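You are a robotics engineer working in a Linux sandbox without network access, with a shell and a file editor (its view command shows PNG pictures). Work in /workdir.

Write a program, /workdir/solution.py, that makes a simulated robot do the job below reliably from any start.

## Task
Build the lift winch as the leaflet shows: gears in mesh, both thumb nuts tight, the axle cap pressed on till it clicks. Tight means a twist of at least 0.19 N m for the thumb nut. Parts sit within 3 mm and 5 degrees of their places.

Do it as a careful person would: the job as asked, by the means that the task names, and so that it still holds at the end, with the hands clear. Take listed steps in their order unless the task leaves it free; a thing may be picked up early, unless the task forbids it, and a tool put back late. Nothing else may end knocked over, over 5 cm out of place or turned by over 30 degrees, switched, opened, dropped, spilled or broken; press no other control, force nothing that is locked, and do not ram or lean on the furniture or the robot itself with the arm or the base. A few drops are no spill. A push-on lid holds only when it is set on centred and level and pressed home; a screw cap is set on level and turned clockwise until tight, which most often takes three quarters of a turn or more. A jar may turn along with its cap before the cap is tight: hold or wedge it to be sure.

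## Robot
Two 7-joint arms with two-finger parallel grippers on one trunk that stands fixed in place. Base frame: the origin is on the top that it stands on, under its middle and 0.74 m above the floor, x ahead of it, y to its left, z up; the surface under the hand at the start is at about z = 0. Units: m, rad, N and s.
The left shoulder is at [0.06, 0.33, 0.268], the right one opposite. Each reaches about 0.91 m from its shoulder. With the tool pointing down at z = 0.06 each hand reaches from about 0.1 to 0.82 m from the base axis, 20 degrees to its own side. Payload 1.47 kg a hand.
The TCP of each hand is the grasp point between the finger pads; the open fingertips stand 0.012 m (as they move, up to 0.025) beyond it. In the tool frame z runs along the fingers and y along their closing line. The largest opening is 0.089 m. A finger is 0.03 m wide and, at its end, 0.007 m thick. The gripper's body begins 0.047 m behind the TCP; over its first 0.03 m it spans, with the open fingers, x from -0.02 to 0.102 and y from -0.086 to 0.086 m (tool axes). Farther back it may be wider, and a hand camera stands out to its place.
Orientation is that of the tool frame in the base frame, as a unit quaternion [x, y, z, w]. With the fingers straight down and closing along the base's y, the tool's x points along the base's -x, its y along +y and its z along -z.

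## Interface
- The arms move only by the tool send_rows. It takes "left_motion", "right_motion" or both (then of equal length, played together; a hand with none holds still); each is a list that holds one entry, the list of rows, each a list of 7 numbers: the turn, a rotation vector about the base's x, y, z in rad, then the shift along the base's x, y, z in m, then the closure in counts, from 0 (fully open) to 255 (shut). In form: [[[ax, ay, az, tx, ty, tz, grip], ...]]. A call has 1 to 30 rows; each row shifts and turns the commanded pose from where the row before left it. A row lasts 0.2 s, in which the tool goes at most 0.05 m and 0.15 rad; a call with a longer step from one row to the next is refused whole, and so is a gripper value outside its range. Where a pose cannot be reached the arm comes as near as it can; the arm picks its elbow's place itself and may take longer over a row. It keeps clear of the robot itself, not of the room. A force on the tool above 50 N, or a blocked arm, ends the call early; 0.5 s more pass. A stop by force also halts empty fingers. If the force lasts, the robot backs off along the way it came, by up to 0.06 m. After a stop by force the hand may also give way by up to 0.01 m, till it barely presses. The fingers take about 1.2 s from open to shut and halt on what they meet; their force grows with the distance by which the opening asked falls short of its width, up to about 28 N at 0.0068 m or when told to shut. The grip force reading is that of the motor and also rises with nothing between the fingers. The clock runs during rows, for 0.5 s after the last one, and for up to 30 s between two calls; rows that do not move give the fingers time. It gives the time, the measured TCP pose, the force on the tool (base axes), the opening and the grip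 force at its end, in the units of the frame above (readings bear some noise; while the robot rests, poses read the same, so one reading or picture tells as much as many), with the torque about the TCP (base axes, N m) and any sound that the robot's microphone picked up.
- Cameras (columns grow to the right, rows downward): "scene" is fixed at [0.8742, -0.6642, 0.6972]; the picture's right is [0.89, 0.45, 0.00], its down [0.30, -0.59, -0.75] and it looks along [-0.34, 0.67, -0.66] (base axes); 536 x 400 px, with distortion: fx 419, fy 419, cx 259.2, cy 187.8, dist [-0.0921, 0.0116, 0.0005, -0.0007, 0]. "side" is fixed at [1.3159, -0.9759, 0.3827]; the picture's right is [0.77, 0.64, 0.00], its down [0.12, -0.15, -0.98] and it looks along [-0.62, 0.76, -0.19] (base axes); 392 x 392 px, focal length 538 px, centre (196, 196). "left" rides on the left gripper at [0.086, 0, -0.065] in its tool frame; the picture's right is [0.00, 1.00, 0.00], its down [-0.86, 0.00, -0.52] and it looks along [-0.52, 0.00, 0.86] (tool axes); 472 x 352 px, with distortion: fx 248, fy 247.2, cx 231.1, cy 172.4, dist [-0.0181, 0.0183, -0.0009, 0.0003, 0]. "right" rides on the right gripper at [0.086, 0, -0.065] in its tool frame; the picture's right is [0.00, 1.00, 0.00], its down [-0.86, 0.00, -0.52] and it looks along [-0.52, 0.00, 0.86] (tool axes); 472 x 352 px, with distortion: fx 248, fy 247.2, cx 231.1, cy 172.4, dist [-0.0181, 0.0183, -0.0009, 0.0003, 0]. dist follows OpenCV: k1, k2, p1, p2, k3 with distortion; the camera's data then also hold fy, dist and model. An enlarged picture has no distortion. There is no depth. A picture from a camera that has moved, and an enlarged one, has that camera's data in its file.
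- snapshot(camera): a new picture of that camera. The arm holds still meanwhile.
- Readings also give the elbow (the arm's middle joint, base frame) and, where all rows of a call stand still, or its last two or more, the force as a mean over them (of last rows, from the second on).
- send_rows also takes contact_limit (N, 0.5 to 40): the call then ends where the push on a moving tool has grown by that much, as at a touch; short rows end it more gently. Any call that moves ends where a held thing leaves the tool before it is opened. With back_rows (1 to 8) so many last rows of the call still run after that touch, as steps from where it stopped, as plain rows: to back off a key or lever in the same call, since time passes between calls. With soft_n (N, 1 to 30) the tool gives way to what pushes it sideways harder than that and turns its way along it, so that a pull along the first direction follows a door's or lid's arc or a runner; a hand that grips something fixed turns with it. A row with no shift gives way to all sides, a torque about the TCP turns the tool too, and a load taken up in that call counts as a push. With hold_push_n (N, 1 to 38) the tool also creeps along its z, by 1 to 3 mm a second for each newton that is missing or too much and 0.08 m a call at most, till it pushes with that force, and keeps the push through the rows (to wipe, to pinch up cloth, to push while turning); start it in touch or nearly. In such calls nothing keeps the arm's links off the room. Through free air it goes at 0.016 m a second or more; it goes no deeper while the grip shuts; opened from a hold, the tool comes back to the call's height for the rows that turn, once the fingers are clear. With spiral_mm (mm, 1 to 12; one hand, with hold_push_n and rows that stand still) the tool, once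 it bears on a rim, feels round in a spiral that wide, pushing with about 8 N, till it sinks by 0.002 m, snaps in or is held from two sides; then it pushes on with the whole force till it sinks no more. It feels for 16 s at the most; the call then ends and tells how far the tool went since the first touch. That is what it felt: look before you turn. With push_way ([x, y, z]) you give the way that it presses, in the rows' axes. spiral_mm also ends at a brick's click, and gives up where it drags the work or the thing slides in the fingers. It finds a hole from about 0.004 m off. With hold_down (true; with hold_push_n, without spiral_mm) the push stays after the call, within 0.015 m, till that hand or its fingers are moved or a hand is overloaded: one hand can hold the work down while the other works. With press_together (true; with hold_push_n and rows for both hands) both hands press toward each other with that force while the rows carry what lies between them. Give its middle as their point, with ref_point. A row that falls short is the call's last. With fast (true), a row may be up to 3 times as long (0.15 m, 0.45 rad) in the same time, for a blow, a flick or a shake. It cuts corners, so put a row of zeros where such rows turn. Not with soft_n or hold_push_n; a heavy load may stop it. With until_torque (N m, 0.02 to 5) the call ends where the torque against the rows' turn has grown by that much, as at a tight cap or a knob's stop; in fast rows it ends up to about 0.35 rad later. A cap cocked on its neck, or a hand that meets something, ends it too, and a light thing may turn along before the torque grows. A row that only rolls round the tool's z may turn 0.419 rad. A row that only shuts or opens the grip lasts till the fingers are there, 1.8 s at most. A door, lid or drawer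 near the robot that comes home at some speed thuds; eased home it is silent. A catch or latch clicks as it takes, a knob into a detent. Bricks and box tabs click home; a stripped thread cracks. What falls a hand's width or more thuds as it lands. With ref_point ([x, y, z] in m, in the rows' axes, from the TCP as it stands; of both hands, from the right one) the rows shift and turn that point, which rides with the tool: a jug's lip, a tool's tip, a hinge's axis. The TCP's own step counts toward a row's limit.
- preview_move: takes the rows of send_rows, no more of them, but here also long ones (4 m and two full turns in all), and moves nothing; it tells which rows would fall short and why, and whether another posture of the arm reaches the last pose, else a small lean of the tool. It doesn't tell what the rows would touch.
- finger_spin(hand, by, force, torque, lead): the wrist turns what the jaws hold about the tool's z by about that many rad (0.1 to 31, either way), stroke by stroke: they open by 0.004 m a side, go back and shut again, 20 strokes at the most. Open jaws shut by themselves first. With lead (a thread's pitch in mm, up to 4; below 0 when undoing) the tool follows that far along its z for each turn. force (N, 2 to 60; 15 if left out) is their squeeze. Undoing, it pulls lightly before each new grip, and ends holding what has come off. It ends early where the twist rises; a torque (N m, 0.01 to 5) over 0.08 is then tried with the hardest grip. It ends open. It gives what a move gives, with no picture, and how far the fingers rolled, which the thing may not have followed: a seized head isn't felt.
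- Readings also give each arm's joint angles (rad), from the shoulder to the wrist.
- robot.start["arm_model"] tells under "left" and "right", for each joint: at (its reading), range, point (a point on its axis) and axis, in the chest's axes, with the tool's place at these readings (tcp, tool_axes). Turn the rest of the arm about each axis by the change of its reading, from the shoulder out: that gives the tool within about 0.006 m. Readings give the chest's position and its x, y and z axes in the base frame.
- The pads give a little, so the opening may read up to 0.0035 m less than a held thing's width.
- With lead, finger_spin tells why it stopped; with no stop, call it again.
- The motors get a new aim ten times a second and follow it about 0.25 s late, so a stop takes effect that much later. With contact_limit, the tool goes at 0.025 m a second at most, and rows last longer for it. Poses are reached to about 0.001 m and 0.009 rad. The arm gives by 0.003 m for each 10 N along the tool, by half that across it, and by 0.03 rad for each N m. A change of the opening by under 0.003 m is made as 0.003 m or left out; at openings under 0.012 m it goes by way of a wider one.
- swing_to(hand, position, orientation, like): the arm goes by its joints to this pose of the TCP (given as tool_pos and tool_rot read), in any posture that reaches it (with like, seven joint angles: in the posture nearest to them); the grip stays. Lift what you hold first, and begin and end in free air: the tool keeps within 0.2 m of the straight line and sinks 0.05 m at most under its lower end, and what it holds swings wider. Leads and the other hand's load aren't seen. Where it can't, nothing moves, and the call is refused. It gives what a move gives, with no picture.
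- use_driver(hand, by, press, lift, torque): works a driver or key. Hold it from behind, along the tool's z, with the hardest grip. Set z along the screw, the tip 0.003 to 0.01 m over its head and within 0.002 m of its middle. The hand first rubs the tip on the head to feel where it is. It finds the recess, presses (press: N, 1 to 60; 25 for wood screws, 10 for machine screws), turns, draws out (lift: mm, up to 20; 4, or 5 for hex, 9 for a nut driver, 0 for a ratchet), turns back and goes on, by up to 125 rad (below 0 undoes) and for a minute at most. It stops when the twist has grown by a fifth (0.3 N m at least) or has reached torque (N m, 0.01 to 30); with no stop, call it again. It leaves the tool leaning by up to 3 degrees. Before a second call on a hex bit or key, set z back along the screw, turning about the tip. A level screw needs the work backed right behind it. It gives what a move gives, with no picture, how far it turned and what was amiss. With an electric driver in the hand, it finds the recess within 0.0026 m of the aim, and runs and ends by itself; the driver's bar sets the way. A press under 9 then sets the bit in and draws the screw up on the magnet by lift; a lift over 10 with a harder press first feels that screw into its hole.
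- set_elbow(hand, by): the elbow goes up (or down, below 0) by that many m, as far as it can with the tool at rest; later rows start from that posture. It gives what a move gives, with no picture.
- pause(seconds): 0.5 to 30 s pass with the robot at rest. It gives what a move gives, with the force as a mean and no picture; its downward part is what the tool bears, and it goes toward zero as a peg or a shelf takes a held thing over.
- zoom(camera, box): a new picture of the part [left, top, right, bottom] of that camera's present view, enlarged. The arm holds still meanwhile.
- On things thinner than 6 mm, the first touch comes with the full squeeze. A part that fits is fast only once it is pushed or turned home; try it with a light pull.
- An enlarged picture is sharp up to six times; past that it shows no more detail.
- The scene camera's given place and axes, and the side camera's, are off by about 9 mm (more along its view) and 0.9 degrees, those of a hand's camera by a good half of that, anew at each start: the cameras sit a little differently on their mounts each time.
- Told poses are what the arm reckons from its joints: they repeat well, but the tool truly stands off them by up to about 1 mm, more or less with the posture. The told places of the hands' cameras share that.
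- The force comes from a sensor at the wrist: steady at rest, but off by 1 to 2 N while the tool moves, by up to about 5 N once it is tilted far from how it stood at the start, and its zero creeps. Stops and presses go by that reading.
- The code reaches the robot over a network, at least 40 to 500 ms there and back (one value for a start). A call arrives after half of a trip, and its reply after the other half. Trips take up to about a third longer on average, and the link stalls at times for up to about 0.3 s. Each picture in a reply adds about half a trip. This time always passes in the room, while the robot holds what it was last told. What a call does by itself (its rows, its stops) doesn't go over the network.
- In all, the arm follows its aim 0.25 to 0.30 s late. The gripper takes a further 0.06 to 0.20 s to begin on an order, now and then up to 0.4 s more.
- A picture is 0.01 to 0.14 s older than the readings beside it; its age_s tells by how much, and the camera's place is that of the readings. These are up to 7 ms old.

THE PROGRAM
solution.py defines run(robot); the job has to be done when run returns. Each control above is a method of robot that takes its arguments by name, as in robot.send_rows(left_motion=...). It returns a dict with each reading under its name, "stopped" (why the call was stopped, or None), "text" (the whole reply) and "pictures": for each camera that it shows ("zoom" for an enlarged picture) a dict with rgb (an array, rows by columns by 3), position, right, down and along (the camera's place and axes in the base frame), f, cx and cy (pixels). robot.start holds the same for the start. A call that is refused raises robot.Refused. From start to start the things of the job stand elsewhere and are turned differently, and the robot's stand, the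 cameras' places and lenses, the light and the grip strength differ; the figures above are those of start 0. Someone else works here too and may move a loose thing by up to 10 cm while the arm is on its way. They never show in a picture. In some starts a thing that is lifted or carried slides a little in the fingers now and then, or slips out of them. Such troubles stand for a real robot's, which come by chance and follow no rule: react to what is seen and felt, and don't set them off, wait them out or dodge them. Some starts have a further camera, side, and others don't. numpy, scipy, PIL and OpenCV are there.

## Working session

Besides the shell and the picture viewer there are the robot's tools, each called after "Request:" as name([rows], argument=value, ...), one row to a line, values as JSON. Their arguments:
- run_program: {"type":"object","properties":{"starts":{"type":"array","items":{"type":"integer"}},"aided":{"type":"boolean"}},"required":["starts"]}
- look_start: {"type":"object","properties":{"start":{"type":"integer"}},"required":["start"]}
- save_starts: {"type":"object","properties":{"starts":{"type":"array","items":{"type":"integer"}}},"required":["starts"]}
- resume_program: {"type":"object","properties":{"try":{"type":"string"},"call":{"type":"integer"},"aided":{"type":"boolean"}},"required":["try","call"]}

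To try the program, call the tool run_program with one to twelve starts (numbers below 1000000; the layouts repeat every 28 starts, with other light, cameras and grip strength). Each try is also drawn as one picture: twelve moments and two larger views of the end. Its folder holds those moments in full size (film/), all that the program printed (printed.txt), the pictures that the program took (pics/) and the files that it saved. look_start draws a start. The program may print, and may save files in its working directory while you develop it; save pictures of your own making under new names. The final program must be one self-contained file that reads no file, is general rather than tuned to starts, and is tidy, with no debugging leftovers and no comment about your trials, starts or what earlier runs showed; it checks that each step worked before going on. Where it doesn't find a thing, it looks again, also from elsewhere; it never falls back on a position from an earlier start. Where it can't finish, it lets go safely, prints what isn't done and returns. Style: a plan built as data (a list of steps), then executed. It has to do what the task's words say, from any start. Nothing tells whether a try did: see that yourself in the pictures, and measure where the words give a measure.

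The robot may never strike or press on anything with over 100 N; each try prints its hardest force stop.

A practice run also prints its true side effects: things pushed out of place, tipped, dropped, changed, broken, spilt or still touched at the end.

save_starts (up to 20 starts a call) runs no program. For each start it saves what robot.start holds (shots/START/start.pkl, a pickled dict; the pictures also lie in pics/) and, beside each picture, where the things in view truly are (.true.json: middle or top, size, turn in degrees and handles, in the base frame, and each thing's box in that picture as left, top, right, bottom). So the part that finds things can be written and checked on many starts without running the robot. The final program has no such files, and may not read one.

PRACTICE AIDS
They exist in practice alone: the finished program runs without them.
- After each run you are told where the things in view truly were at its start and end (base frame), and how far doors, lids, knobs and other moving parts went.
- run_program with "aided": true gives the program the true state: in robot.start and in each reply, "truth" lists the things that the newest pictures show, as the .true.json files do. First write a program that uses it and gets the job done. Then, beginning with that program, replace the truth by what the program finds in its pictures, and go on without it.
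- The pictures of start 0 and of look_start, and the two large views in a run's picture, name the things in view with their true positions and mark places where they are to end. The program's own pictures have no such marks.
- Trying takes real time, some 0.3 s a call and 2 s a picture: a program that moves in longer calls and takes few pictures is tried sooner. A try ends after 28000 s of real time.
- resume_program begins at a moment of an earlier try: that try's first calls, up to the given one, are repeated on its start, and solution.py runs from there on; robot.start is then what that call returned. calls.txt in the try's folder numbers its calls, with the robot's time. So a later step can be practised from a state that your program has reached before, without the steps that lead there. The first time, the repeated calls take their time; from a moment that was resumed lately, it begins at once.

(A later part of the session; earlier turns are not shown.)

```bash
cd /workdir; cat src/g_arm.py src/h_grasps.py
```

```text
# --------------------------------------------------------------------------------------
# Moving an arm
# --------------------------------------------------------------------------------------

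TRAVEL_HEIGHT = 0.13  # over the tallest pin
HAND_BALLS = np.array([(0, 0, -0.01), (0, 0, -0.09), (0.08, 0, -0.07)]), np.array([0.055, 0.085, 0.04])


def slant(tool):
    return angle_between(tool[:3, 2], -UP)


def way_out(tool):
    """The steepest direction in which the hand can leave without moving along its closing line."""
    return -tool[:3, 2] if slant(tool) < 6 else unit(UP - tool[:3, 1] * tool[2, 1])


class Arm:
    def __init__(self, robot, readings, world, hand):
        self.robot, self.readings, self.world, self.hand = robot, readings, world, hand
        self.side = 1 if hand == "left" else -1
        chest = pose(readings["chest position"], np.array(readings["chest axes"]).T)
        self.chain = Chain(readings["arm_model"][hand], chest, self.side)
        self.camera = Camera()
        self.lens = readings["pictures"][hand]
        self.mount = inverse(self.tool) @ View(self.lens, self.camera).told
        self.aim = self.tool  # the pose last commanded
        self.counts = 0
        self.idle_force = self.force  # as it last read in free air
        self.part, self.hold = None, None  # what it holds, and that part's pose in the tool frame
        self.width = 0  # of the part that it last closed on
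        self.other = None
        self.parking = self.level_pose((0.42, self.side * 0.47, 0.3), 120)
        self.parked_balls = self.balls(next(self.chain.postures(self.parking)))

    @property
    def tool(self):
        rotation = Rotation.from_quat(self.readings[f"{self.hand}_tool_rot"])
        return pose(self.readings[f"{self.hand}_tool_pos"], rotation.as_matrix())

    @property
    def joints(self):
        return np.array(self.readings[f"{self.hand}_joint angles"])

    @property
    def opening(self):
        return self.readings[f"{self.hand}_gripper_width"]

    @property
    def force(self):
        return np.array(self.readings[f"{self.hand}_ft_force"])

    def call(self, control, **arguments):
        try:
            reply = getattr(self.robot, control)(**arguments)
        except self.robot.Refused as refusal:
            raise NoWay(f"{control} was refused: {refusal}")
        self.readings.update(reply)
        if reply.get("heard"): log("HEARD", reply["heard"], control)
        self.world.cap_clicked |= any(sound in str(reply.get("heard")) for sound in ("snap", "click"))
        if self.part and ("left the tool" in (reply["stopped"] or "") or self.opening < 7 * MM):
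            name, self.part, self.aim, self.world.stale = self.part.name, None, self.tool, True
            raise Trouble(f"the {name} slipped out of the fingers")
        return reply

    def balls(self, joints):
        centres = np.vstack([self.chain.balls(joints), apply(self.chain.tool_at(joints), HAND_BALLS[0])])
        return centres, np.r_[self.chain.radii, HAND_BALLS[1]]

    def link_room(self, joints, other_balls):
        """The room between the links and the things, and between the two arms."""
        (centres, radii), (others, other_radii) = self.balls(joints), other_balls
        between = np.linalg.norm(centres[:, None] - others, axis=2) - radii[:, None] - other_radii
        links = slice(len(self.chain.radii))
        return min(between.min() - 20 * MM, self.world.room_for_balls(centres[links], radii[links]))

    def lowest(self, tool):
        """The height of the lowest point of the hand, or of the part in it."""
        heights = [apply(tool, gripper(0).corners)[:, 2].min()]
        if self.part:
            heights.append(apply(tool @ self.hold, self.part.shape.corners)[:, 2].min())
        return min(heights)

    def hand_room(self, tool):
        """The room round the hand, also over any part that stands where it is not expected."""
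        room = self.world.room(gripper(self.opening), tool, enough=min(25 * MM, self.lowest(tool) - 0.09))
        return self.world.room(self.part.shape, tool @ self.hold, enough=room) if self.part else room

    def postures(self, goal, then=None):
        """(cost, joints) for the goal, best first; then is a pose to go on to in a line."""
        found = []
        for joints in self.chain.postures(goal):
            path = [joints] if then is None else [joints, self.chain.solve(then, joints)]
            if path[-1] is None or self.chain.spare(path[-1]) < 0.08:
                continue
            room = min(self.link_room(each, self.other.parked_balls) for each in path)
            spare = min(self.chain.spare(each) for each in path)
            stretch = min(each[3] for each in path)
            if room > 0:
                cost = 2 * max(0, 1 - room / 0.04) + 3 * max(0, 0.5 - spare) + 2 * max(0, 1 - stretch)
                found.append((cost + 0.2 * abs(joints[2]), joints))
        return sorted(found, key=lambda entry: entry[0])

    def swing_is_clear(self, start, end, slack):
        """Whether the hand and the links stay clear; near the ends as clear as they are there."""
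        ends = [self.hand_room(self.chain.tool_at(joints)) for joints in (start, end)]
        count = int(np.abs(end - start)[:6].max() / 0.04 + abs(end - start)[6] / 0.2) + 2
        other_balls = self.other.balls(self.other.joints)
        needed = min(-slack, self.link_room(start, other_balls) - 2 * MM)
        return all(self.link_room(joints, other_balls) > needed
                   and self.hand_room(self.chain.tool_at(joints)) > min(*ends, 15 * MM) - 2 * MM
                   for joints in np.linspace(start, end, count + 1)[1:-1])

    def routes(self, end):
        yield [end]
        for height in (0.06, 0.15):
            first, last = (self.chain.solve(shift(z=height) @ self.chain.tool_at(joints), joints)
                           for joints in (self.joints, end))
            for route in ([last, end], [first, end], [first, last, end]):
                if all(joints is not None and self.chain.spare(joints) > 0.05 for joints in route):
                    yield route
        for _, middle in self.postures(self.level_pose((0.45, self.side * 0.25, 0.35), 160)):
            yield [middle, end]

    def level_pose(self, position, yaw):
        """The tool pointing down, turned by yaw the way that this arm's wrist can turn."""
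        return pose(position) @ turn("z", self.side * yaw) @ DOWN

    def travel(self, goal, then=None):
        """Swing through free air to the goal, with the other arm out of the way."""
        if goal is not self.parking:
            self.other.park()
        for slack, (_, end) in itertools.product((0, 8 * MM), self.postures(goal, then)):
            for route in self.routes(end):
                if all(self.swing_is_clear(*leg, slack) for leg in zip([self.joints] + route, route)):
                    for joints in route[:-1]:
                        self.swing(self.chain.tool_at(joints), joints)
                    return self.swing(goal, end)
        raise NoWay(f"the {self.hand} arm finds no clear way")

    def swing(self, goal, joints):
        stopped = self.call("swing_to", hand=self.hand, position=goal[:3, 3].tolist(), like=joints.tolist(),
                            orientation=Rotation.from_matrix(goal[:3, :3]).as_quat().tolist())["stopped"]
        self.aim, self.idle_force = self.tool if stopped else goal, self.force
        self.check(stopped)

    def check(self, stopped):
        if stopped:
            self.world.stale = True
            raise Trouble(f"the {self.hand} arm was stopped: {stopped}")

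    def follow(self, poses, **options):
        """Pass through the poses, one a row. Returns why the arm was stopped, if it was."""
        rows = [[*rotation_between(start, end).tolist(), *(end - start)[:3, 3].tolist(), self.counts]
                for start, end in zip([self.aim] + poses, poses)]
        for first in range(0, len(rows), 30):
            motion = {f"{self.hand}_motion": [rows[first:first + 30]]}
            stopped = self.call("send_rows", **motion, **options)["stopped"]
            if stopped:
                self.aim = self.tool
                return stopped
        self.aim = self.tool if "hold_push_n" in options or "soft_n" in options else poses[-1]
        return None

    def glide(self, goal, step=25 * MM, **options):
        """Go to the goal in a straight line."""
        way, spin = (goal - self.aim)[:3, 3], rotation_between(self.aim, goal)
        count = int(max(np.linalg.norm(way) / step, np.linalg.norm(spin) / 0.12)) + 1
        poses = [pose(self.aim[:3, 3] + way * share, cv2.Rodrigues(spin * share)[0] @ self.aim[:3, :3])
                 for share in np.arange(1, count + 1) / count]
        return self.follow(poses, **options)

    def glide_true(self, goal, **options):
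        """Glide so that the measured pose, not the commanded one, ends at the goal."""
        lag = pose((self.aim - self.tool)[:3, 3])
        return self.glide(lag @ pose(goal[:3, 3], self.aim[:3, :3] @ self.tool[:3, :3].T @ goal[:3, :3]), **options)

    def twist(self, axis, degrees, step=5, **options):
        """Turn the tool about the z of the frame axis."""
        count = int(abs(degrees) / step) + 1
        return self.follow([axis @ turn("z", degrees * share) @ inverse(axis) @ self.aim
                            for share in np.arange(1, count + 1) / count], **options)

    def set_fingers(self, opening):
        self.counts = round(float(np.interp(opening / MM, OPENINGS, COUNTS)))
        self.follow([self.aim])

    def correct_depth(self, error):
        """The held part is lower by error than it looked, so farther along the line of sight."""
        sight = self.hold[:3, 3] - (self.mount @ self.camera.correction)[:3, 3]
        self.hold = pose(sight * error / -(self.tool[:3, :3] @ sight)[2]) @ self.hold

    def raised(self, tool, way=UP):
        """The pose from which the hand, and a part in it, can travel."""
        return pose(way * max(0, TRAVEL_HEIGHT - self.lowest(tool)) / way[2]) @ tool

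    def rise(self, **options):
        goal = self.raised(self.aim, way_out(self.aim))
        if np.linalg.norm(goal - self.aim) > MM:
            self.check(self.glide(goal, **options))

    def is_parked(self):
        return np.linalg.norm((self.parking - self.tool)[:3, 3]) < 0.02

    def park(self):
        if not self.is_parked():
            self.travel(self.parking)

    def with_eye_at(self, eye, yaw):
        """The tool pointing down and turned by yaw, with its camera at the eye."""
        return self.level_pose(eye, yaw) @ pose(-self.mount[:3, 3])

    def facing(self, target, yaw, lean, distance):
        """The tool pose whose camera looks at the target, lean degrees from straight down."""
        camera = pose(target) @ turn("z", yaw) @ DOWN @ turn("y", -lean) @ turn("z", 90) @ shift(z=-distance)
        return camera @ inverse(self.mount @ self.camera.correction)

    def blinds(self):
        return [(Volume(fingers(self.opening / MM)), self.tool)]

    def snapshot(self, camera):
        return self.call("snapshot", camera=camera)["pictures"][camera]

    def whole_view(self):
        return View(self.snapshot(self.hand), self.camera, self.blinds())

    def zoom(self, box):
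        return self.call("zoom", camera=self.hand, box=[int(edge) for edge in box])["pictures"]["zoom"]

    def look(self, target, span):
        """An enlarged picture that is span high at the target."""
        local = apply(inverse(self.tool @ self.mount @ self.camera.correction), target)
        size = np.array(self.lens["rgb"].shape[1::-1])
        scale = self.lens["f"] / max(local[2], 0.03)
        half = size / 2 * np.clip(span * scale / size[1], 1 / 6, 1)
        centre = np.clip(local[:2] * scale + (self.lens["cx"], self.lens["cy"]), half, size - half)
        return View(self.zoom([*(centre - half), *(centre + half)]), self.camera, self.blinds())

    def panorama(self):
        """The view above the fingers, enlarged three times."""
        width, height = np.array(self.lens["rgb"].shape[1::-1]) // 3
        tiles = [self.zoom([column * width, row * height, (column + 1) * width + 1, (row + 1) * height + 1])
                 for row in range(2) for column in range(3)]
        return View(stitch(tiles), self.camera, self.blinds())


# --------------------------------------------------------------------------------------
# Choosing how to take a part
# --------------------------------------------------------------------------------------

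APPROACH_PLAY, RELEASE_PLAY = 11 * MM, 7 * MM  # how much wider than the part the fingers open


@dataclass(eq=False)
class Grasp:
    """A way for the pads to lie on a part; it may be turned about the z of axis."""
    axis: np.ndarray
    tool: np.ndarray  # in the frame axis
    width: float
    turns: tuple
    cost: float

    def at(self, degrees):
        """The tool's pose in the part's frame."""
        return self.axis @ turn("z", degrees) @ self.tool


def pad_contact(tool, width, low, high):
    """The length of the band from low to high that lies well within the pads."""
    heights = np.arange(low + 0.25, high, 0.5) * MM
    tip, lengths = fingertip(width), []
    for aside in (-3 * MM, 3 * MM):
        x, _, z = apply(inverse(tool), np.c_[np.full_like(heights, aside), 0 * heights, heights]).T
        lengths.append(0.5 * np.sum((np.abs(x) < PAD_HALF_WIDTH - 0.5 * MM) & (z < tip) & (z > tip - PAD_LENGTH)))
    return min(lengths)


@functools.cache
def grasps(kind, pitch):
    """The grasps across the bore, with the tool pitched by so many degrees from it."""
    found = []
    turns = (0,) if kind.flats else tuple(range(0, 360, 15))
    beyond = 12 * abs(np.sin(np.radians(pitch)))
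    for rank, (width, low, high) in enumerate(kind.bands):
        stride = 4 if high - low > 15 else 1.25
        asides = range(-12, 13, 2) if pitch else (0,) if kind.flats else (0, 4, -4, 7.5, -7.5, 11, -11)
        depths = np.arange(low + 1 - beyond, high + beyond, stride)
        for place, aside, depth in itertools.product(kind.flats or (0,), asides, depths):
            tool = shift(aside * MM, 0, depth * MM) @ DOWN @ turn("y", pitch) @ shift(z=-fingertip(width * MM))
            contact = pad_contact(tool, width * MM, low, high)
            cost = rank + abs(aside) / 8 + 3 * abs(1 - contact / min(high - low, 22)) + abs(place) / 15
            for side in (0, 180) if kind.flats else (0,):
                grasp = Grasp(shift(place * MM) @ turn("z", side), tool, width * MM, turns, cost)
                if contact >= 4 and kind.shape.bulk.gap(gripper((width + 3) * MM), grasp.at(0), 2 * MM) > MM:
                    found.append(grasp)
    return found


@functools.cache
def end_grasps(kind):
    """The grasps by the two ends."""
    axis = shift(z=kind.height / 2 * MM) @ turn("y", 90) if kind.flats else np.eye(4)
    low, high = np.sort(apply(inverse(axis), kind.shape.corners)[:, 2])[[0, -1]]
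    if high - low + APPROACH_PLAY > OPENINGS[-1] * MM:
        return []
    found, around = [], tuple(range(0, 360, 15))
    for side, aside, past in itertools.product((90, -90), (0, 6, -6, 11, -11), (3, 5, 8)):
        tool = shift(z=(low + high) / 2) @ turn("x", side) @ shift(aside * MM, 0, past * MM - fingertip(high - low))
        for turns in zip(around) if kind.flats else [around]:
            found.append(Grasp(axis, tool, high - low, turns, 1 + abs(aside) / 8 + (8 - past) / 4))
    return found


def landings(kind, hold, width):
    """(cost, tool pose) for setting a part that is so held down at the origin, best first.

    The more upright the better; tilted by less than its foot allows, it settles by itself.
    """
    corners, hand = kind.shape.bulk.corners, gripper(width).corners
    foot = np.abs(corners[corners[:, 2] < 2.5 * MM, 1]).max()
    tipping = np.degrees(np.arctan2(foot, kind.shape.core[:, 2].mean()))
    upright = wrap(np.degrees(np.arctan2(hold[0, 2], -hold[2, 2])), 180)
    found = []
    for pitch in (np.clip(upright, -65, 65), *range(-65, 66, 5)):
        tool = DOWN @ turn("y", pitch)
        frame = tool @ hold
        bottom, tilt = apply(frame, corners)[:, 2].min(), kind.tilt(frame)
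        fall = max(0, bottom + 2 * MM - apply(tool, hand)[:, 2].min())
        topples, falls_back = ramp(tilt / tipping, 0.45, 1), ramp(tilt + tipping, 150, 180)
        cost = (pitch / 50) ** 2 + fall / (3 * MM) + tilt / 12 + 6 * topples + 12 * falls_back
        found.append((cost, pose((*-apply(frame, kind.shape.middle)[:2], fall - bottom)) @ tool))
    return sorted(found, key=lambda entry: entry[0])


@functools.cache
def handling_grasps(kind):
    """(cost, grasp) for all grasps, where the cost tells how well the part can be set down."""
    every = [grasp for pitch in range(-165, 181, 15) for grasp in grasps(kind, pitch)] + end_grasps(kind)
    return [(0.6 * grasp.cost + landings(kind, inverse(grasp.at(grasp.turns[0])), grasp.width)[0][0], grasp)
            for grasp in every]


def stance_cost(arm, tool, width, play, part, sweep=()):
    """What speaks against having the hand at this pose; infinite if it cannot be there.

    sweep are further poses that the hand has to be free to take.
    """
    room, way = 3 * MM, way_out(tool)
    stances = [(tool, width), (tool, width + play), *((each, width) for each in sweep),
               (pose(way * 12 * MM) @ tool, width + play), (pose(way * 35 * MM) @ tool, width + play)]
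    for frame, opening in stances:
        room = arm.world.room(gripper(opening), frame, [part], room)
        if room < 0:
            return np.inf
    postures = arm.postures(pose(way * max(0.03, 0.155 - tool[2, 3]) / way[2]) @ tool, tool)
    roll = max((np.linalg.norm(rotation_between(tool, each)) for each in sweep), default=0)
    if not postures or 2.9 - abs(postures[0][1][6]) < roll:
        return np.inf
    return postures[0][0] + 1.5 * (1 - room / (3 * MM))


@dataclass
class Transfer:
    """How a part is to be taken, and the pose that it is to be brought to, if one is chosen."""
    cost: float
    arm: Arm
    grasp: Grasp
    pick: np.ndarray  # the tool's pose
    goal: np.ndarray = None


def cheapest(options, extra_cost, bound=np.inf):
    """The (cost, option) with the least sum of its listed cost and its extra cost, under bound."""
    best = bound, None
    for cost, option in sorted(options, key=lambda entry: entry[0]):
        if cost > best[0] - 0.25:
            break
        cost += extra_cost(option, best[0] - cost)
        if cost < best[0]:
            best = cost, option
    return best


def best_stance(arm, part, frame, grasp, play, bound, sweep=()):
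    """The best (cost, tool pose) for the grasp on the part at the frame.

    sweep are the turns (degrees) about the bore that the hand has to be free to make.
    """
    def extra_cost(tool, _):
        turned = [frame @ turn("z", degrees) @ inverse(frame) @ tool for degrees in sweep]
        return stance_cost(arm, tool, grasp.width, play, part, turned)

    up = (frame @ grasp.axis)[2, :3]
    level = heading(up) if len(grasp.turns) > 1 and abs(up[2]) < 0.99 else 0
    tools = [frame @ grasp.at(level + degrees) for degrees in grasp.turns]
    options = [((slant(tool) / 40) ** 2 + 4 * tool[2, 1] ** 2, tool) for tool in tools if slant(tool) < 68]
    return cheapest(options, extra_cost, bound)


def plan_transfer(arm, part, goal, sweep):
    """The best way for the arm to bring the part to the goal, holding it along its bore; or None."""
    ends = {}

    def both_ends(grasp, bound):
        picking, pick = best_stance(arm, part, part.frame, grasp, APPROACH_PLAY, bound)
        if pick is None:
            return np.inf
        placing, place = best_stance(arm, part, goal, grasp, RELEASE_PLAY, bound - picking, sweep)
        ends[grasp] = pick, place
        return np.inf if place is None else picking + placing

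    cost, grasp = cheapest([(grasp.cost, grasp) for grasp in grasps(part.kind, 0)], both_ends)
    if grasp is None:
        return None
    pick, place = ends[grasp]
    return Transfer(cost, arm, grasp, pick, place @ inverse(pick) @ part.frame)


def plan_handling(arm, part):
    """The best way for the arm to take the part so as to set it down upright; or None."""
    picks = {}

    def picking(grasp, bound):
        cost, picks[grasp] = best_stance(arm, part, part.frame, grasp, APPROACH_PLAY, bound)
        return np.inf if picks[grasp] is None else cost

    cost, grasp = cheapest(handling_grasps(part.kind), picking)
    return None if grasp is None else Transfer(cost, arm, grasp, picks[grasp])


def plan_landing(arm):
    """The tool pose at which to set the held part down on a clear spot of the board; or None."""
    world, part = arm.world, arm.part
    yard = Shape([cylinder(part.shape.radius / MM + 12, 3, 20, 12)])
    spots = [spot for spot in world.clear_spots if world.room(yard, pose(spot)) > 0] or world.clear_spots
    options = [(cost + 0.3 * rank, pose(spot) @ turn("z", yaw) @ tool)
               for cost, tool in landings(part.kind, arm.hold, arm.width)[:5]
               for rank, spot in enumerate(spots) for yaw in range(0, 360, 30)]

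    def extra_cost(tool, _):
        if world.room(part.shape, tool @ arm.hold, [world.board]) < 0:
            return np.inf
        return stance_cost(arm, tool, arm.width, RELEASE_PLAY, part)

    return cheapest(options, extra_cost)[1]
```

```bash
cd /workdir; sed -n 1,330p src/j_job.py
```

```text
# --------------------------------------------------------------------------------------
# Looking
# --------------------------------------------------------------------------------------

# Where the left camera looks the table over from, against the board, with the hand's yaw.
STATIONS = (
    (((-0.255, 0.19, 0.45), 5), ((-0.045, 0.39, 0.42), -90), ((0.155, 0.17, 0.44), 180)),
    (((-0.17, 0.33, 0.37), -40), ((0.08, 0.28, 0.37), -135), ((-0.08, 0.2, 0.42), 90),
     ((-0.03, 0.06, 0.42), 140), ((-0.14, 0.04, 0.37), 30)),
)
CALIBRATION_VIEWS = ((250, 31, 0.27), (180, 20, 0.27), (90, 31, 0.27), (20, 45, 0.29), (20, 12, 0.27),
                     (135, 31, 0.28), (300, 31, 0.28), (55, 25, 0.28), (215, 25, 0.3))  # yaw, lean, distance


class Eyes:
    """Keeps the world up to date with the arms' cameras."""

    def __init__(self, world, arms):
        self.world, self.arms = world, arms

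    def first_look(self):
        """Find the large things, moving nothing but the wrists."""
        world, near = self.world, []
        scene = [View(self.arms[0].snapshot("scene"), Camera())]
        for arm in self.arms:
            near.append(arm.whole_view())
            way = -np.sign(arm.joints[6] * arm.chain.axes[6] @ arm.chain.tool[:3, 2])
            arm.check(arm.twist(arm.aim, 180 * way, step=15))
            near.append(arm.whole_view())
        for thing, ahead in ((world.board, 0.5), (world.leaflet, 0.3)):
            thing.frame = shift(ahead)
            thing.frame, score = world.track(thing, scene, 0.25, range(-36, 37, 3), 12 * MM)
            log("scene", thing.name, score, thing.frame)
            frame, score = world.track(thing, near, 0.03, (-3, 0, 3), 6 * MM)
            log("near", thing.name, score, frame, views=near, items=[(thing.shape, frame)])
            thing.frame = frame if score > 0.15 else thing.frame
        for views in (scene, near):
            found = []
            for along in (-0.2, 0, 0.2):
                world.base.frame = world.board.frame @ shift(0, along, BOARD_TOP)
                found.append(world.track(world.base, views, 0.16, range(0, 360, 6), 6 * MM))
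            world.base.frame = best_of(found)[0]
            world.base.frame, score = world.track(world.base, near, 0.03, (0, 180), 5 * MM)
            log("near base", score, world.base.frame)
            if score > 0.2:
                return
        raise Trouble("the base is not in sight")

    def calibrate(self, arm):
        """Find how the hand's camera sits, from views of the base and of the hand's own fingers."""
        base, views, anchors = self.world.base, [], []
        arm.set_fingers(40 * MM)
        for yaw, lean, distance in CALIBRATION_VIEWS:
            try:
                arm.travel(arm.facing(base.middle, arm.side * yaw, lean, distance))
            except NoWay:
                log("no calibration view", yaw, lean)
                continue
            views.append(arm.look(base.middle, 0.2))
            if len(views) in (2, 3):
                view = arm.look(apply(arm.tool, (0, 0, 5 * MM)), 0.06)
                view.blinds = []
                anchors.append((jaws(arm.opening), arm.tool, view))
            if len(views) == 5:
                break
        if len(views) < 4:
            raise Trouble(f"the {arm.hand} camera cannot get round the base")
        frame, _ = fit(BASE, base.frame, views, (14, 10, 7, 5, 3, 1.5, 0.7), camera=arm.camera)
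        frame, _ = best_of(fit(BASE, frame @ turn("z", yaw), views) for yaw in (0, 180))
        frame, _ = fit(BASE, frame, views, (4, 3, 2, 1, 0.6), camera=arm.camera, anchors=anchors)
        scores = [fit(BASE, frame, [view], (0.6,), leeway=(0.01, 0.01))[1] for view in views]
        log("calibrated", arm.hand, np.array(scores), frame, arm.camera.correction, [round(fit(*a[:2], [a[2]], (0.6,), leeway=(0.01, 0.01))[1], 2) for a in anchors])
        if min(scores) < 0.25:
            arm.camera.correction = np.eye(4)
            base.frame, _ = self.world.track(base, [arm.whole_view()], 0.12, range(0, 360, 5), 6 * MM)
            raise Trouble(f"the {arm.hand} camera's views of the base do not agree")
        base.frame = frame

    def survey(self):
        """Look the table over; from further places too, if a part does not turn up."""
        world, views = self.world, []
        parts = [part for part in world.loose() if all(arm.part is not part for arm in self.arms)]
        for stations, least in zip(STATIONS, (0.75 * SURE, DOUBTFUL)):
            for arm in sorted(self.arms, key=Arm.is_parked):
                for (x, y, z), yaw in stations:
                    try:
                        arm.travel(arm.with_eye_at(apply(world.board.frame, (x, arm.side * y, z)), yaw))
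                    except NoWay:
                        log("no station", arm.hand, x, y)
                        continue
                    views.append(arm.panorama())
            world.find_fixtures(views)
            if world.tub.frame is None:
                world.find_tub(views)
            world.find_clear_spots(views)
            world.find_parts(views, parts, least)
            log("surveyed", views=views, items=[(thing.shape, thing.frame) for thing in world.things()])
            missing = [part for part in parts if part.frame is None]
            for part in missing:
                part.not_at.clear()
            if not missing:
                break
        world.stale = False

    def nearest_first(self, part):
        return sorted(self.arms, key=lambda arm: 0.06 * arm.is_parked() - arm.side * part.middle[1])

    def close_views(self, arm, part):
        """Views of the part, each from another side than the ones before."""
        yaws, taken = list(range(10, 360, 30)), []

        def awkwardness(yaw):
            eye = (arm.facing(part.middle, yaw, 35, 0.24) @ arm.mount)[:3, 3]
            likeness = sum(ramp(abs(wrap(yaw - other)), 95, 20) for other in taken)
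            return (abs(wrap(yaw - heading(-arm.tool[:3, 0]))) / 200 + 2 * likeness
                    + 4 * self.world.hidden_share(part, eye))

        while yaws:
            yaw = min(yaws, key=awkwardness)
            yaws.remove(yaw)
            for lean, distance in ((35, 0.24), (45, 0.29), (25, 0.28)):
                try:
                    arm.travel(arm.facing(part.middle, yaw, lean, distance))
                except NoWay:
                    continue
                taken.append(yaw)
                yield arm.look(part.middle, 0.07 + 1.3 * part.shape.radius)
                break

    def inspect(self, part):
        """Look closely at a part that is not fitted yet, and fix its pose. Returns the arm that looked."""
        frame, score = None, 0.0
        for arm in self.nearest_first(part):
            views = []
            for view in self.close_views(arm, part):
                views.append(view)
                if len(views) >= 2:
                    frame, score = self.world.close_fit(part, views)
                    if len(views) == 4 or score > SURE and (len(views) == 3 or part.kind.tilt(frame) < 30):
                        break
            if len(views) >= 2:
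                break
        log("inspected", part.name, arm.hand, score, frame, part.frame, views=views, items=[(part.shape, frame)])
        if score < DOUBTFUL + 0.04:
            part.not_at.append(apply(part.frame, part.shape.core.mean(0)))
            part.frame, self.world.stale = None, True
            raise Trouble(f"the {part.name} is not where it was seen")
        part.frame = frame
        return arm

    def read_turn(self, part):
        """Fix how a fitted part is turned on its pin."""
        views = itertools.chain(*(self.close_views(arm, part) for arm in self.nearest_first(part)))
        views, blinds = list(itertools.islice(views, 2)), self.world.blinds([part])
        frame, score = best_of(fit(part.shape, part.frame @ turn("z", roll), views, (2, 1, 0.6), blinds,
                                   (2, (0.01, 0.01, 10))) for roll in range(0, part.kind.period, 10))
        log("turn read", score, inverse(self.world.base.frame) @ frame, views=views, items=[(part.shape, frame, blinds)])
        part.seat = part.seat @ turn("z", heading((inverse(part.frame) @ frame)[:3, 0]))
        self.world.place_base(self.world.base.frame)

    def last_look(self, arm, part):
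        """How the part stands against its known pose, seen from just above it."""
        view = arm.look(part.middle, 0.04 + 2 * part.shape.radius)
        plain = Thing(part.name, part.shape, "any")
        frame, score = refine(plain, part.frame, [view], 2 * MM, self.world.blinds([part]), leeway=((2, 2, 0.2), 0.01))
        log("last look", score, inverse(part.frame) @ frame, views=[view], items=[(part.shape, frame)])
        if score < 0.16 and view.shows(apply(frame, part.shape.core), self.world.blinds([part])).mean() > 0.5:
            raise Trouble(f"the {part.name} is no longer under the hand")
        return frame @ inverse(part.frame) if score > 0.3 else np.eye(4)

    def sight_held_part(self, arm):
        """Fix the held part's pose in the hand; it may have slid or turned between the pads."""
        part, tool = Thing(arm.part.name, arm.part.shape, "any"), arm.tool
        frame = tool @ arm.hold
        view = arm.look(apply(frame, part.shape.middle / 2), 0.045 + 2 * part.shape.radius)
        view.blinds.append((Volume(fingers(arm.opening / MM - 2.5)), tool @ shift(z=-2.2 * MM)))
        held, score = refine(part, frame, [view], 2 * MM, leeway=((3, 1, 1), (0.05, 3, 5)), axes=tool[:3, :3])
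        middle = pose(apply(frame, part.shape.middle))
        frames = [middle @ turn(tool[:3, 1], pitch) @ inverse(middle) @ frame for pitch in range(-40, 41, 10)]
        offsets = lattice(20 * MM, 1.5 * MM)[:, (0, 2, 1)] @ tool[:3, :3].T
        slid, slid_score = locate(part, frames, offsets, [view], 1.5 * MM, tries=6,
                                  leeway=((8, 1, 8), (0.05, 10, 5)), axes=tool[:3, :3])
        log("in hand", score, inverse(tool) @ held @ inverse(arm.hold), slid_score, inverse(tool) @ slid @ inverse(arm.hold), views=[view], items=[(part.shape, held), (part.shape, slid)])
        moved = np.linalg.norm((slid - frame)[:3, 3]) / (30 * MM) + angle_between(slid[:3, 2], frame[:3, 2]) / 45
        arm.hold = inverse(tool) @ (slid if slid_score > (1.3 + 0.5 * moved ** 2) * score else held)

    def sight_base(self, arm):
        """Fix the base's pose as this hand sees it from here."""
        base = self.world.base
        view = arm.look(base.middle, 0.16)
        blinds = self.world.blinds([base]) + ([(arm.part.shape.bulk, arm.tool @ arm.hold)] if arm.part else [])
        frame, score = fit(BASE, base.frame, [view], (4, 2, 1, 0.6), blinds, ((10, 10, 1), (0.01, 0.01, 5)))
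        log("base", score, inverse(base.frame) @ frame, views=[view], items=[(BASE, frame, blinds)])
        if score < 0.22:
            self.world.stale = True
            raise Trouble("the base is not where it was")
        self.world.place_base(frame)

    def gauge(self, arm, part, seat):
        """The pose on the base of a part that is somewhere up its pin from the seat, and a score."""
        base = self.world.base.frame
        view = arm.look(apply(base @ seat, part.shape.middle), 0.05 + 2 * part.shape.radius)
        frames = [base @ seat @ turn("z", roll) for roll in np.arange(0, part.kind.period % 360 or 1, 10)]
        blinds = self.world.blinds([part]) + ([(arm.part.shape.bulk, arm.tool @ arm.hold)] if arm.part else [])
        frame, score = locate(Thing(part.name, part.shape, "any"), frames, np.outer(range(-2, 25), base[:3, 2] * MM),
                              [view], 1.2 * MM, blinds, tries=5, leeway=((0.3, 0.3, 3), (0.01, 0.01, 10)))
        log("gauged", part.name, score, inverse(base) @ frame, views=[view], items=[(part.shape, frame, blinds)])
        return inverse(base) @ frame, score


# --------------------------------------------------------------------------------------
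# Handling the parts
# --------------------------------------------------------------------------------------

NUT_PITCH, NUT_TORQUE = 1 * MM, 0.28  # the job asks for 0.19 N m at the least


@dataclass
class Step:
    action: str  # the Job method that does it
    subject: str
    pins: tuple = ()
    seat: float = 0  # the height of the part's underside over the base's when the step is done, in mm
    meets: float = 0  # the height at which the part has to find its way, if not the pin's tip
    holes: tuple = (0,)  # the places along the part that have to find it
    wiggle: tuple = ()  # the turns to try in order, where teeth or a square have to match
    pointing: float = 0  # its turn against the base
    square_of: str = ""  # the part on whose square it goes

    def __str__(self):
        return f"{self.action.replace('_', ' ')}: {self.subject}" + f" ({', '.join(self.pins)})" * bool(self.pins)

    @property
    def top(self):
        return max(PINS[pin][1] for pin in self.pins)

    @property
    def place(self):
        """The part's pose on the base."""
        return shift(np.mean([PINS[pin][0] for pin in self.pins]) * MM, 0, self.seat * MM) @ turn("z", self.pointing)

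    def is_met_by(self, kind, frame):
        """Whether a part at this pose on the base is in its place."""
        off = inverse(self.place) @ frame
        turned = kind.period == 360 and abs(heading(off[:3, 0])) > 4
        return np.abs(off[:3, 3]).max() < 3 * MM and angle_between(off[:3, 2], UP) < 8 and not turned


class Hunch:
    """Guesses at how far a held part's true way onto its pins lies from the aimed pose."""

    CAPTURE = 1.15 * MM

    def __init__(self, aimed, tool, holes):
        random = np.random.default_rng(0)
        spin = np.degrees(0.45 / max(holes)) if len(holes) > 1 else 0
        errors = random.standard_t(4, (900, 3)) * (1.1 * MM, 0.7 * MM, spin)
        errors[0] = 0
        level = tip_over(tool[:3, 2], -UP)[:3, :3] @ tool[:3, :3]
        centre = pose(aimed[:3, 3])
        self.changes = [pose(level @ (x, y, 0)) @ centre @ turn("z", yaw) @ inverse(centre) for x, y, yaw in errors]
        self.holes = np.outer(holes, (MM, 0, 0))
        self.places = np.array([apply(change @ aimed, self.holes)[:, :2] for change in self.changes])
        self.weights = np.ones(len(errors))

    def enters(self, places):
        off = np.linalg.norm(self.places - places, axis=2).max(1)
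        return 1 / (1 + (off / self.CAPTURE) ** 6)

    def best(self):
        return self.changes[np.argmax([self.enters(places) @ self.weights for places in self.places])]

    def missed(self, frame):
        self.weights *= 1 - 0.92 * self.enters(apply(frame, self.holes)[:, :2])


class Job:
    ATTEMPTS = 10

    def __init__(self, robot):
        self.world, self.readings = World(), dict(robot.start)
        self.arms = [Arm(robot, self.readings, self.world, hand) for hand in ("right", "left")]
        self.arms[0].other, self.arms[1].other = self.arms[1], self.arms[0]
        self.eyes = Eyes(self.world, self.arms)

    def carry_out(self, step):
        """Do the step, again after any trouble. Returns whether it worked."""
        for attempt in range(self.ATTEMPTS):
            try:
                if attempt:
                    self.recover()
                getattr(self, step.action)(step)
                self.world.bumps.clear()
                return True
            except Trouble as trouble:
                print(f"{step}: {trouble}")
                log("TROUBLE", trouble)
                if isinstance(trouble, Hopeless):
                    break
        return False

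    def recover(self, look=True):
        """Get both hands empty and up, and the world up to date."""
        for arm in self.arms:
            if not arm.part and arm.counts == COUNTS[0]:
                arm.set_fingers(arm.width + RELEASE_PLAY)
            try:
                arm.rise(contact_limit=12)
            except Trouble:
                if not arm.part:
                    raise
                self.let_go(arm)
        if look and self.world.stale:
            self.eyes.survey()
        for arm in self.arms:
            if arm.part:
                self.set_down(arm)

    def withdraw(self):
        """Let go of anything still held and take the hands away from the work."""
        for _ in range(3):
            try:
                self.recover(look=False)
                for arm in self.arms:
                    arm.park()
                return
            except Trouble as trouble:
                print(f"withdrawing: {trouble}")
```

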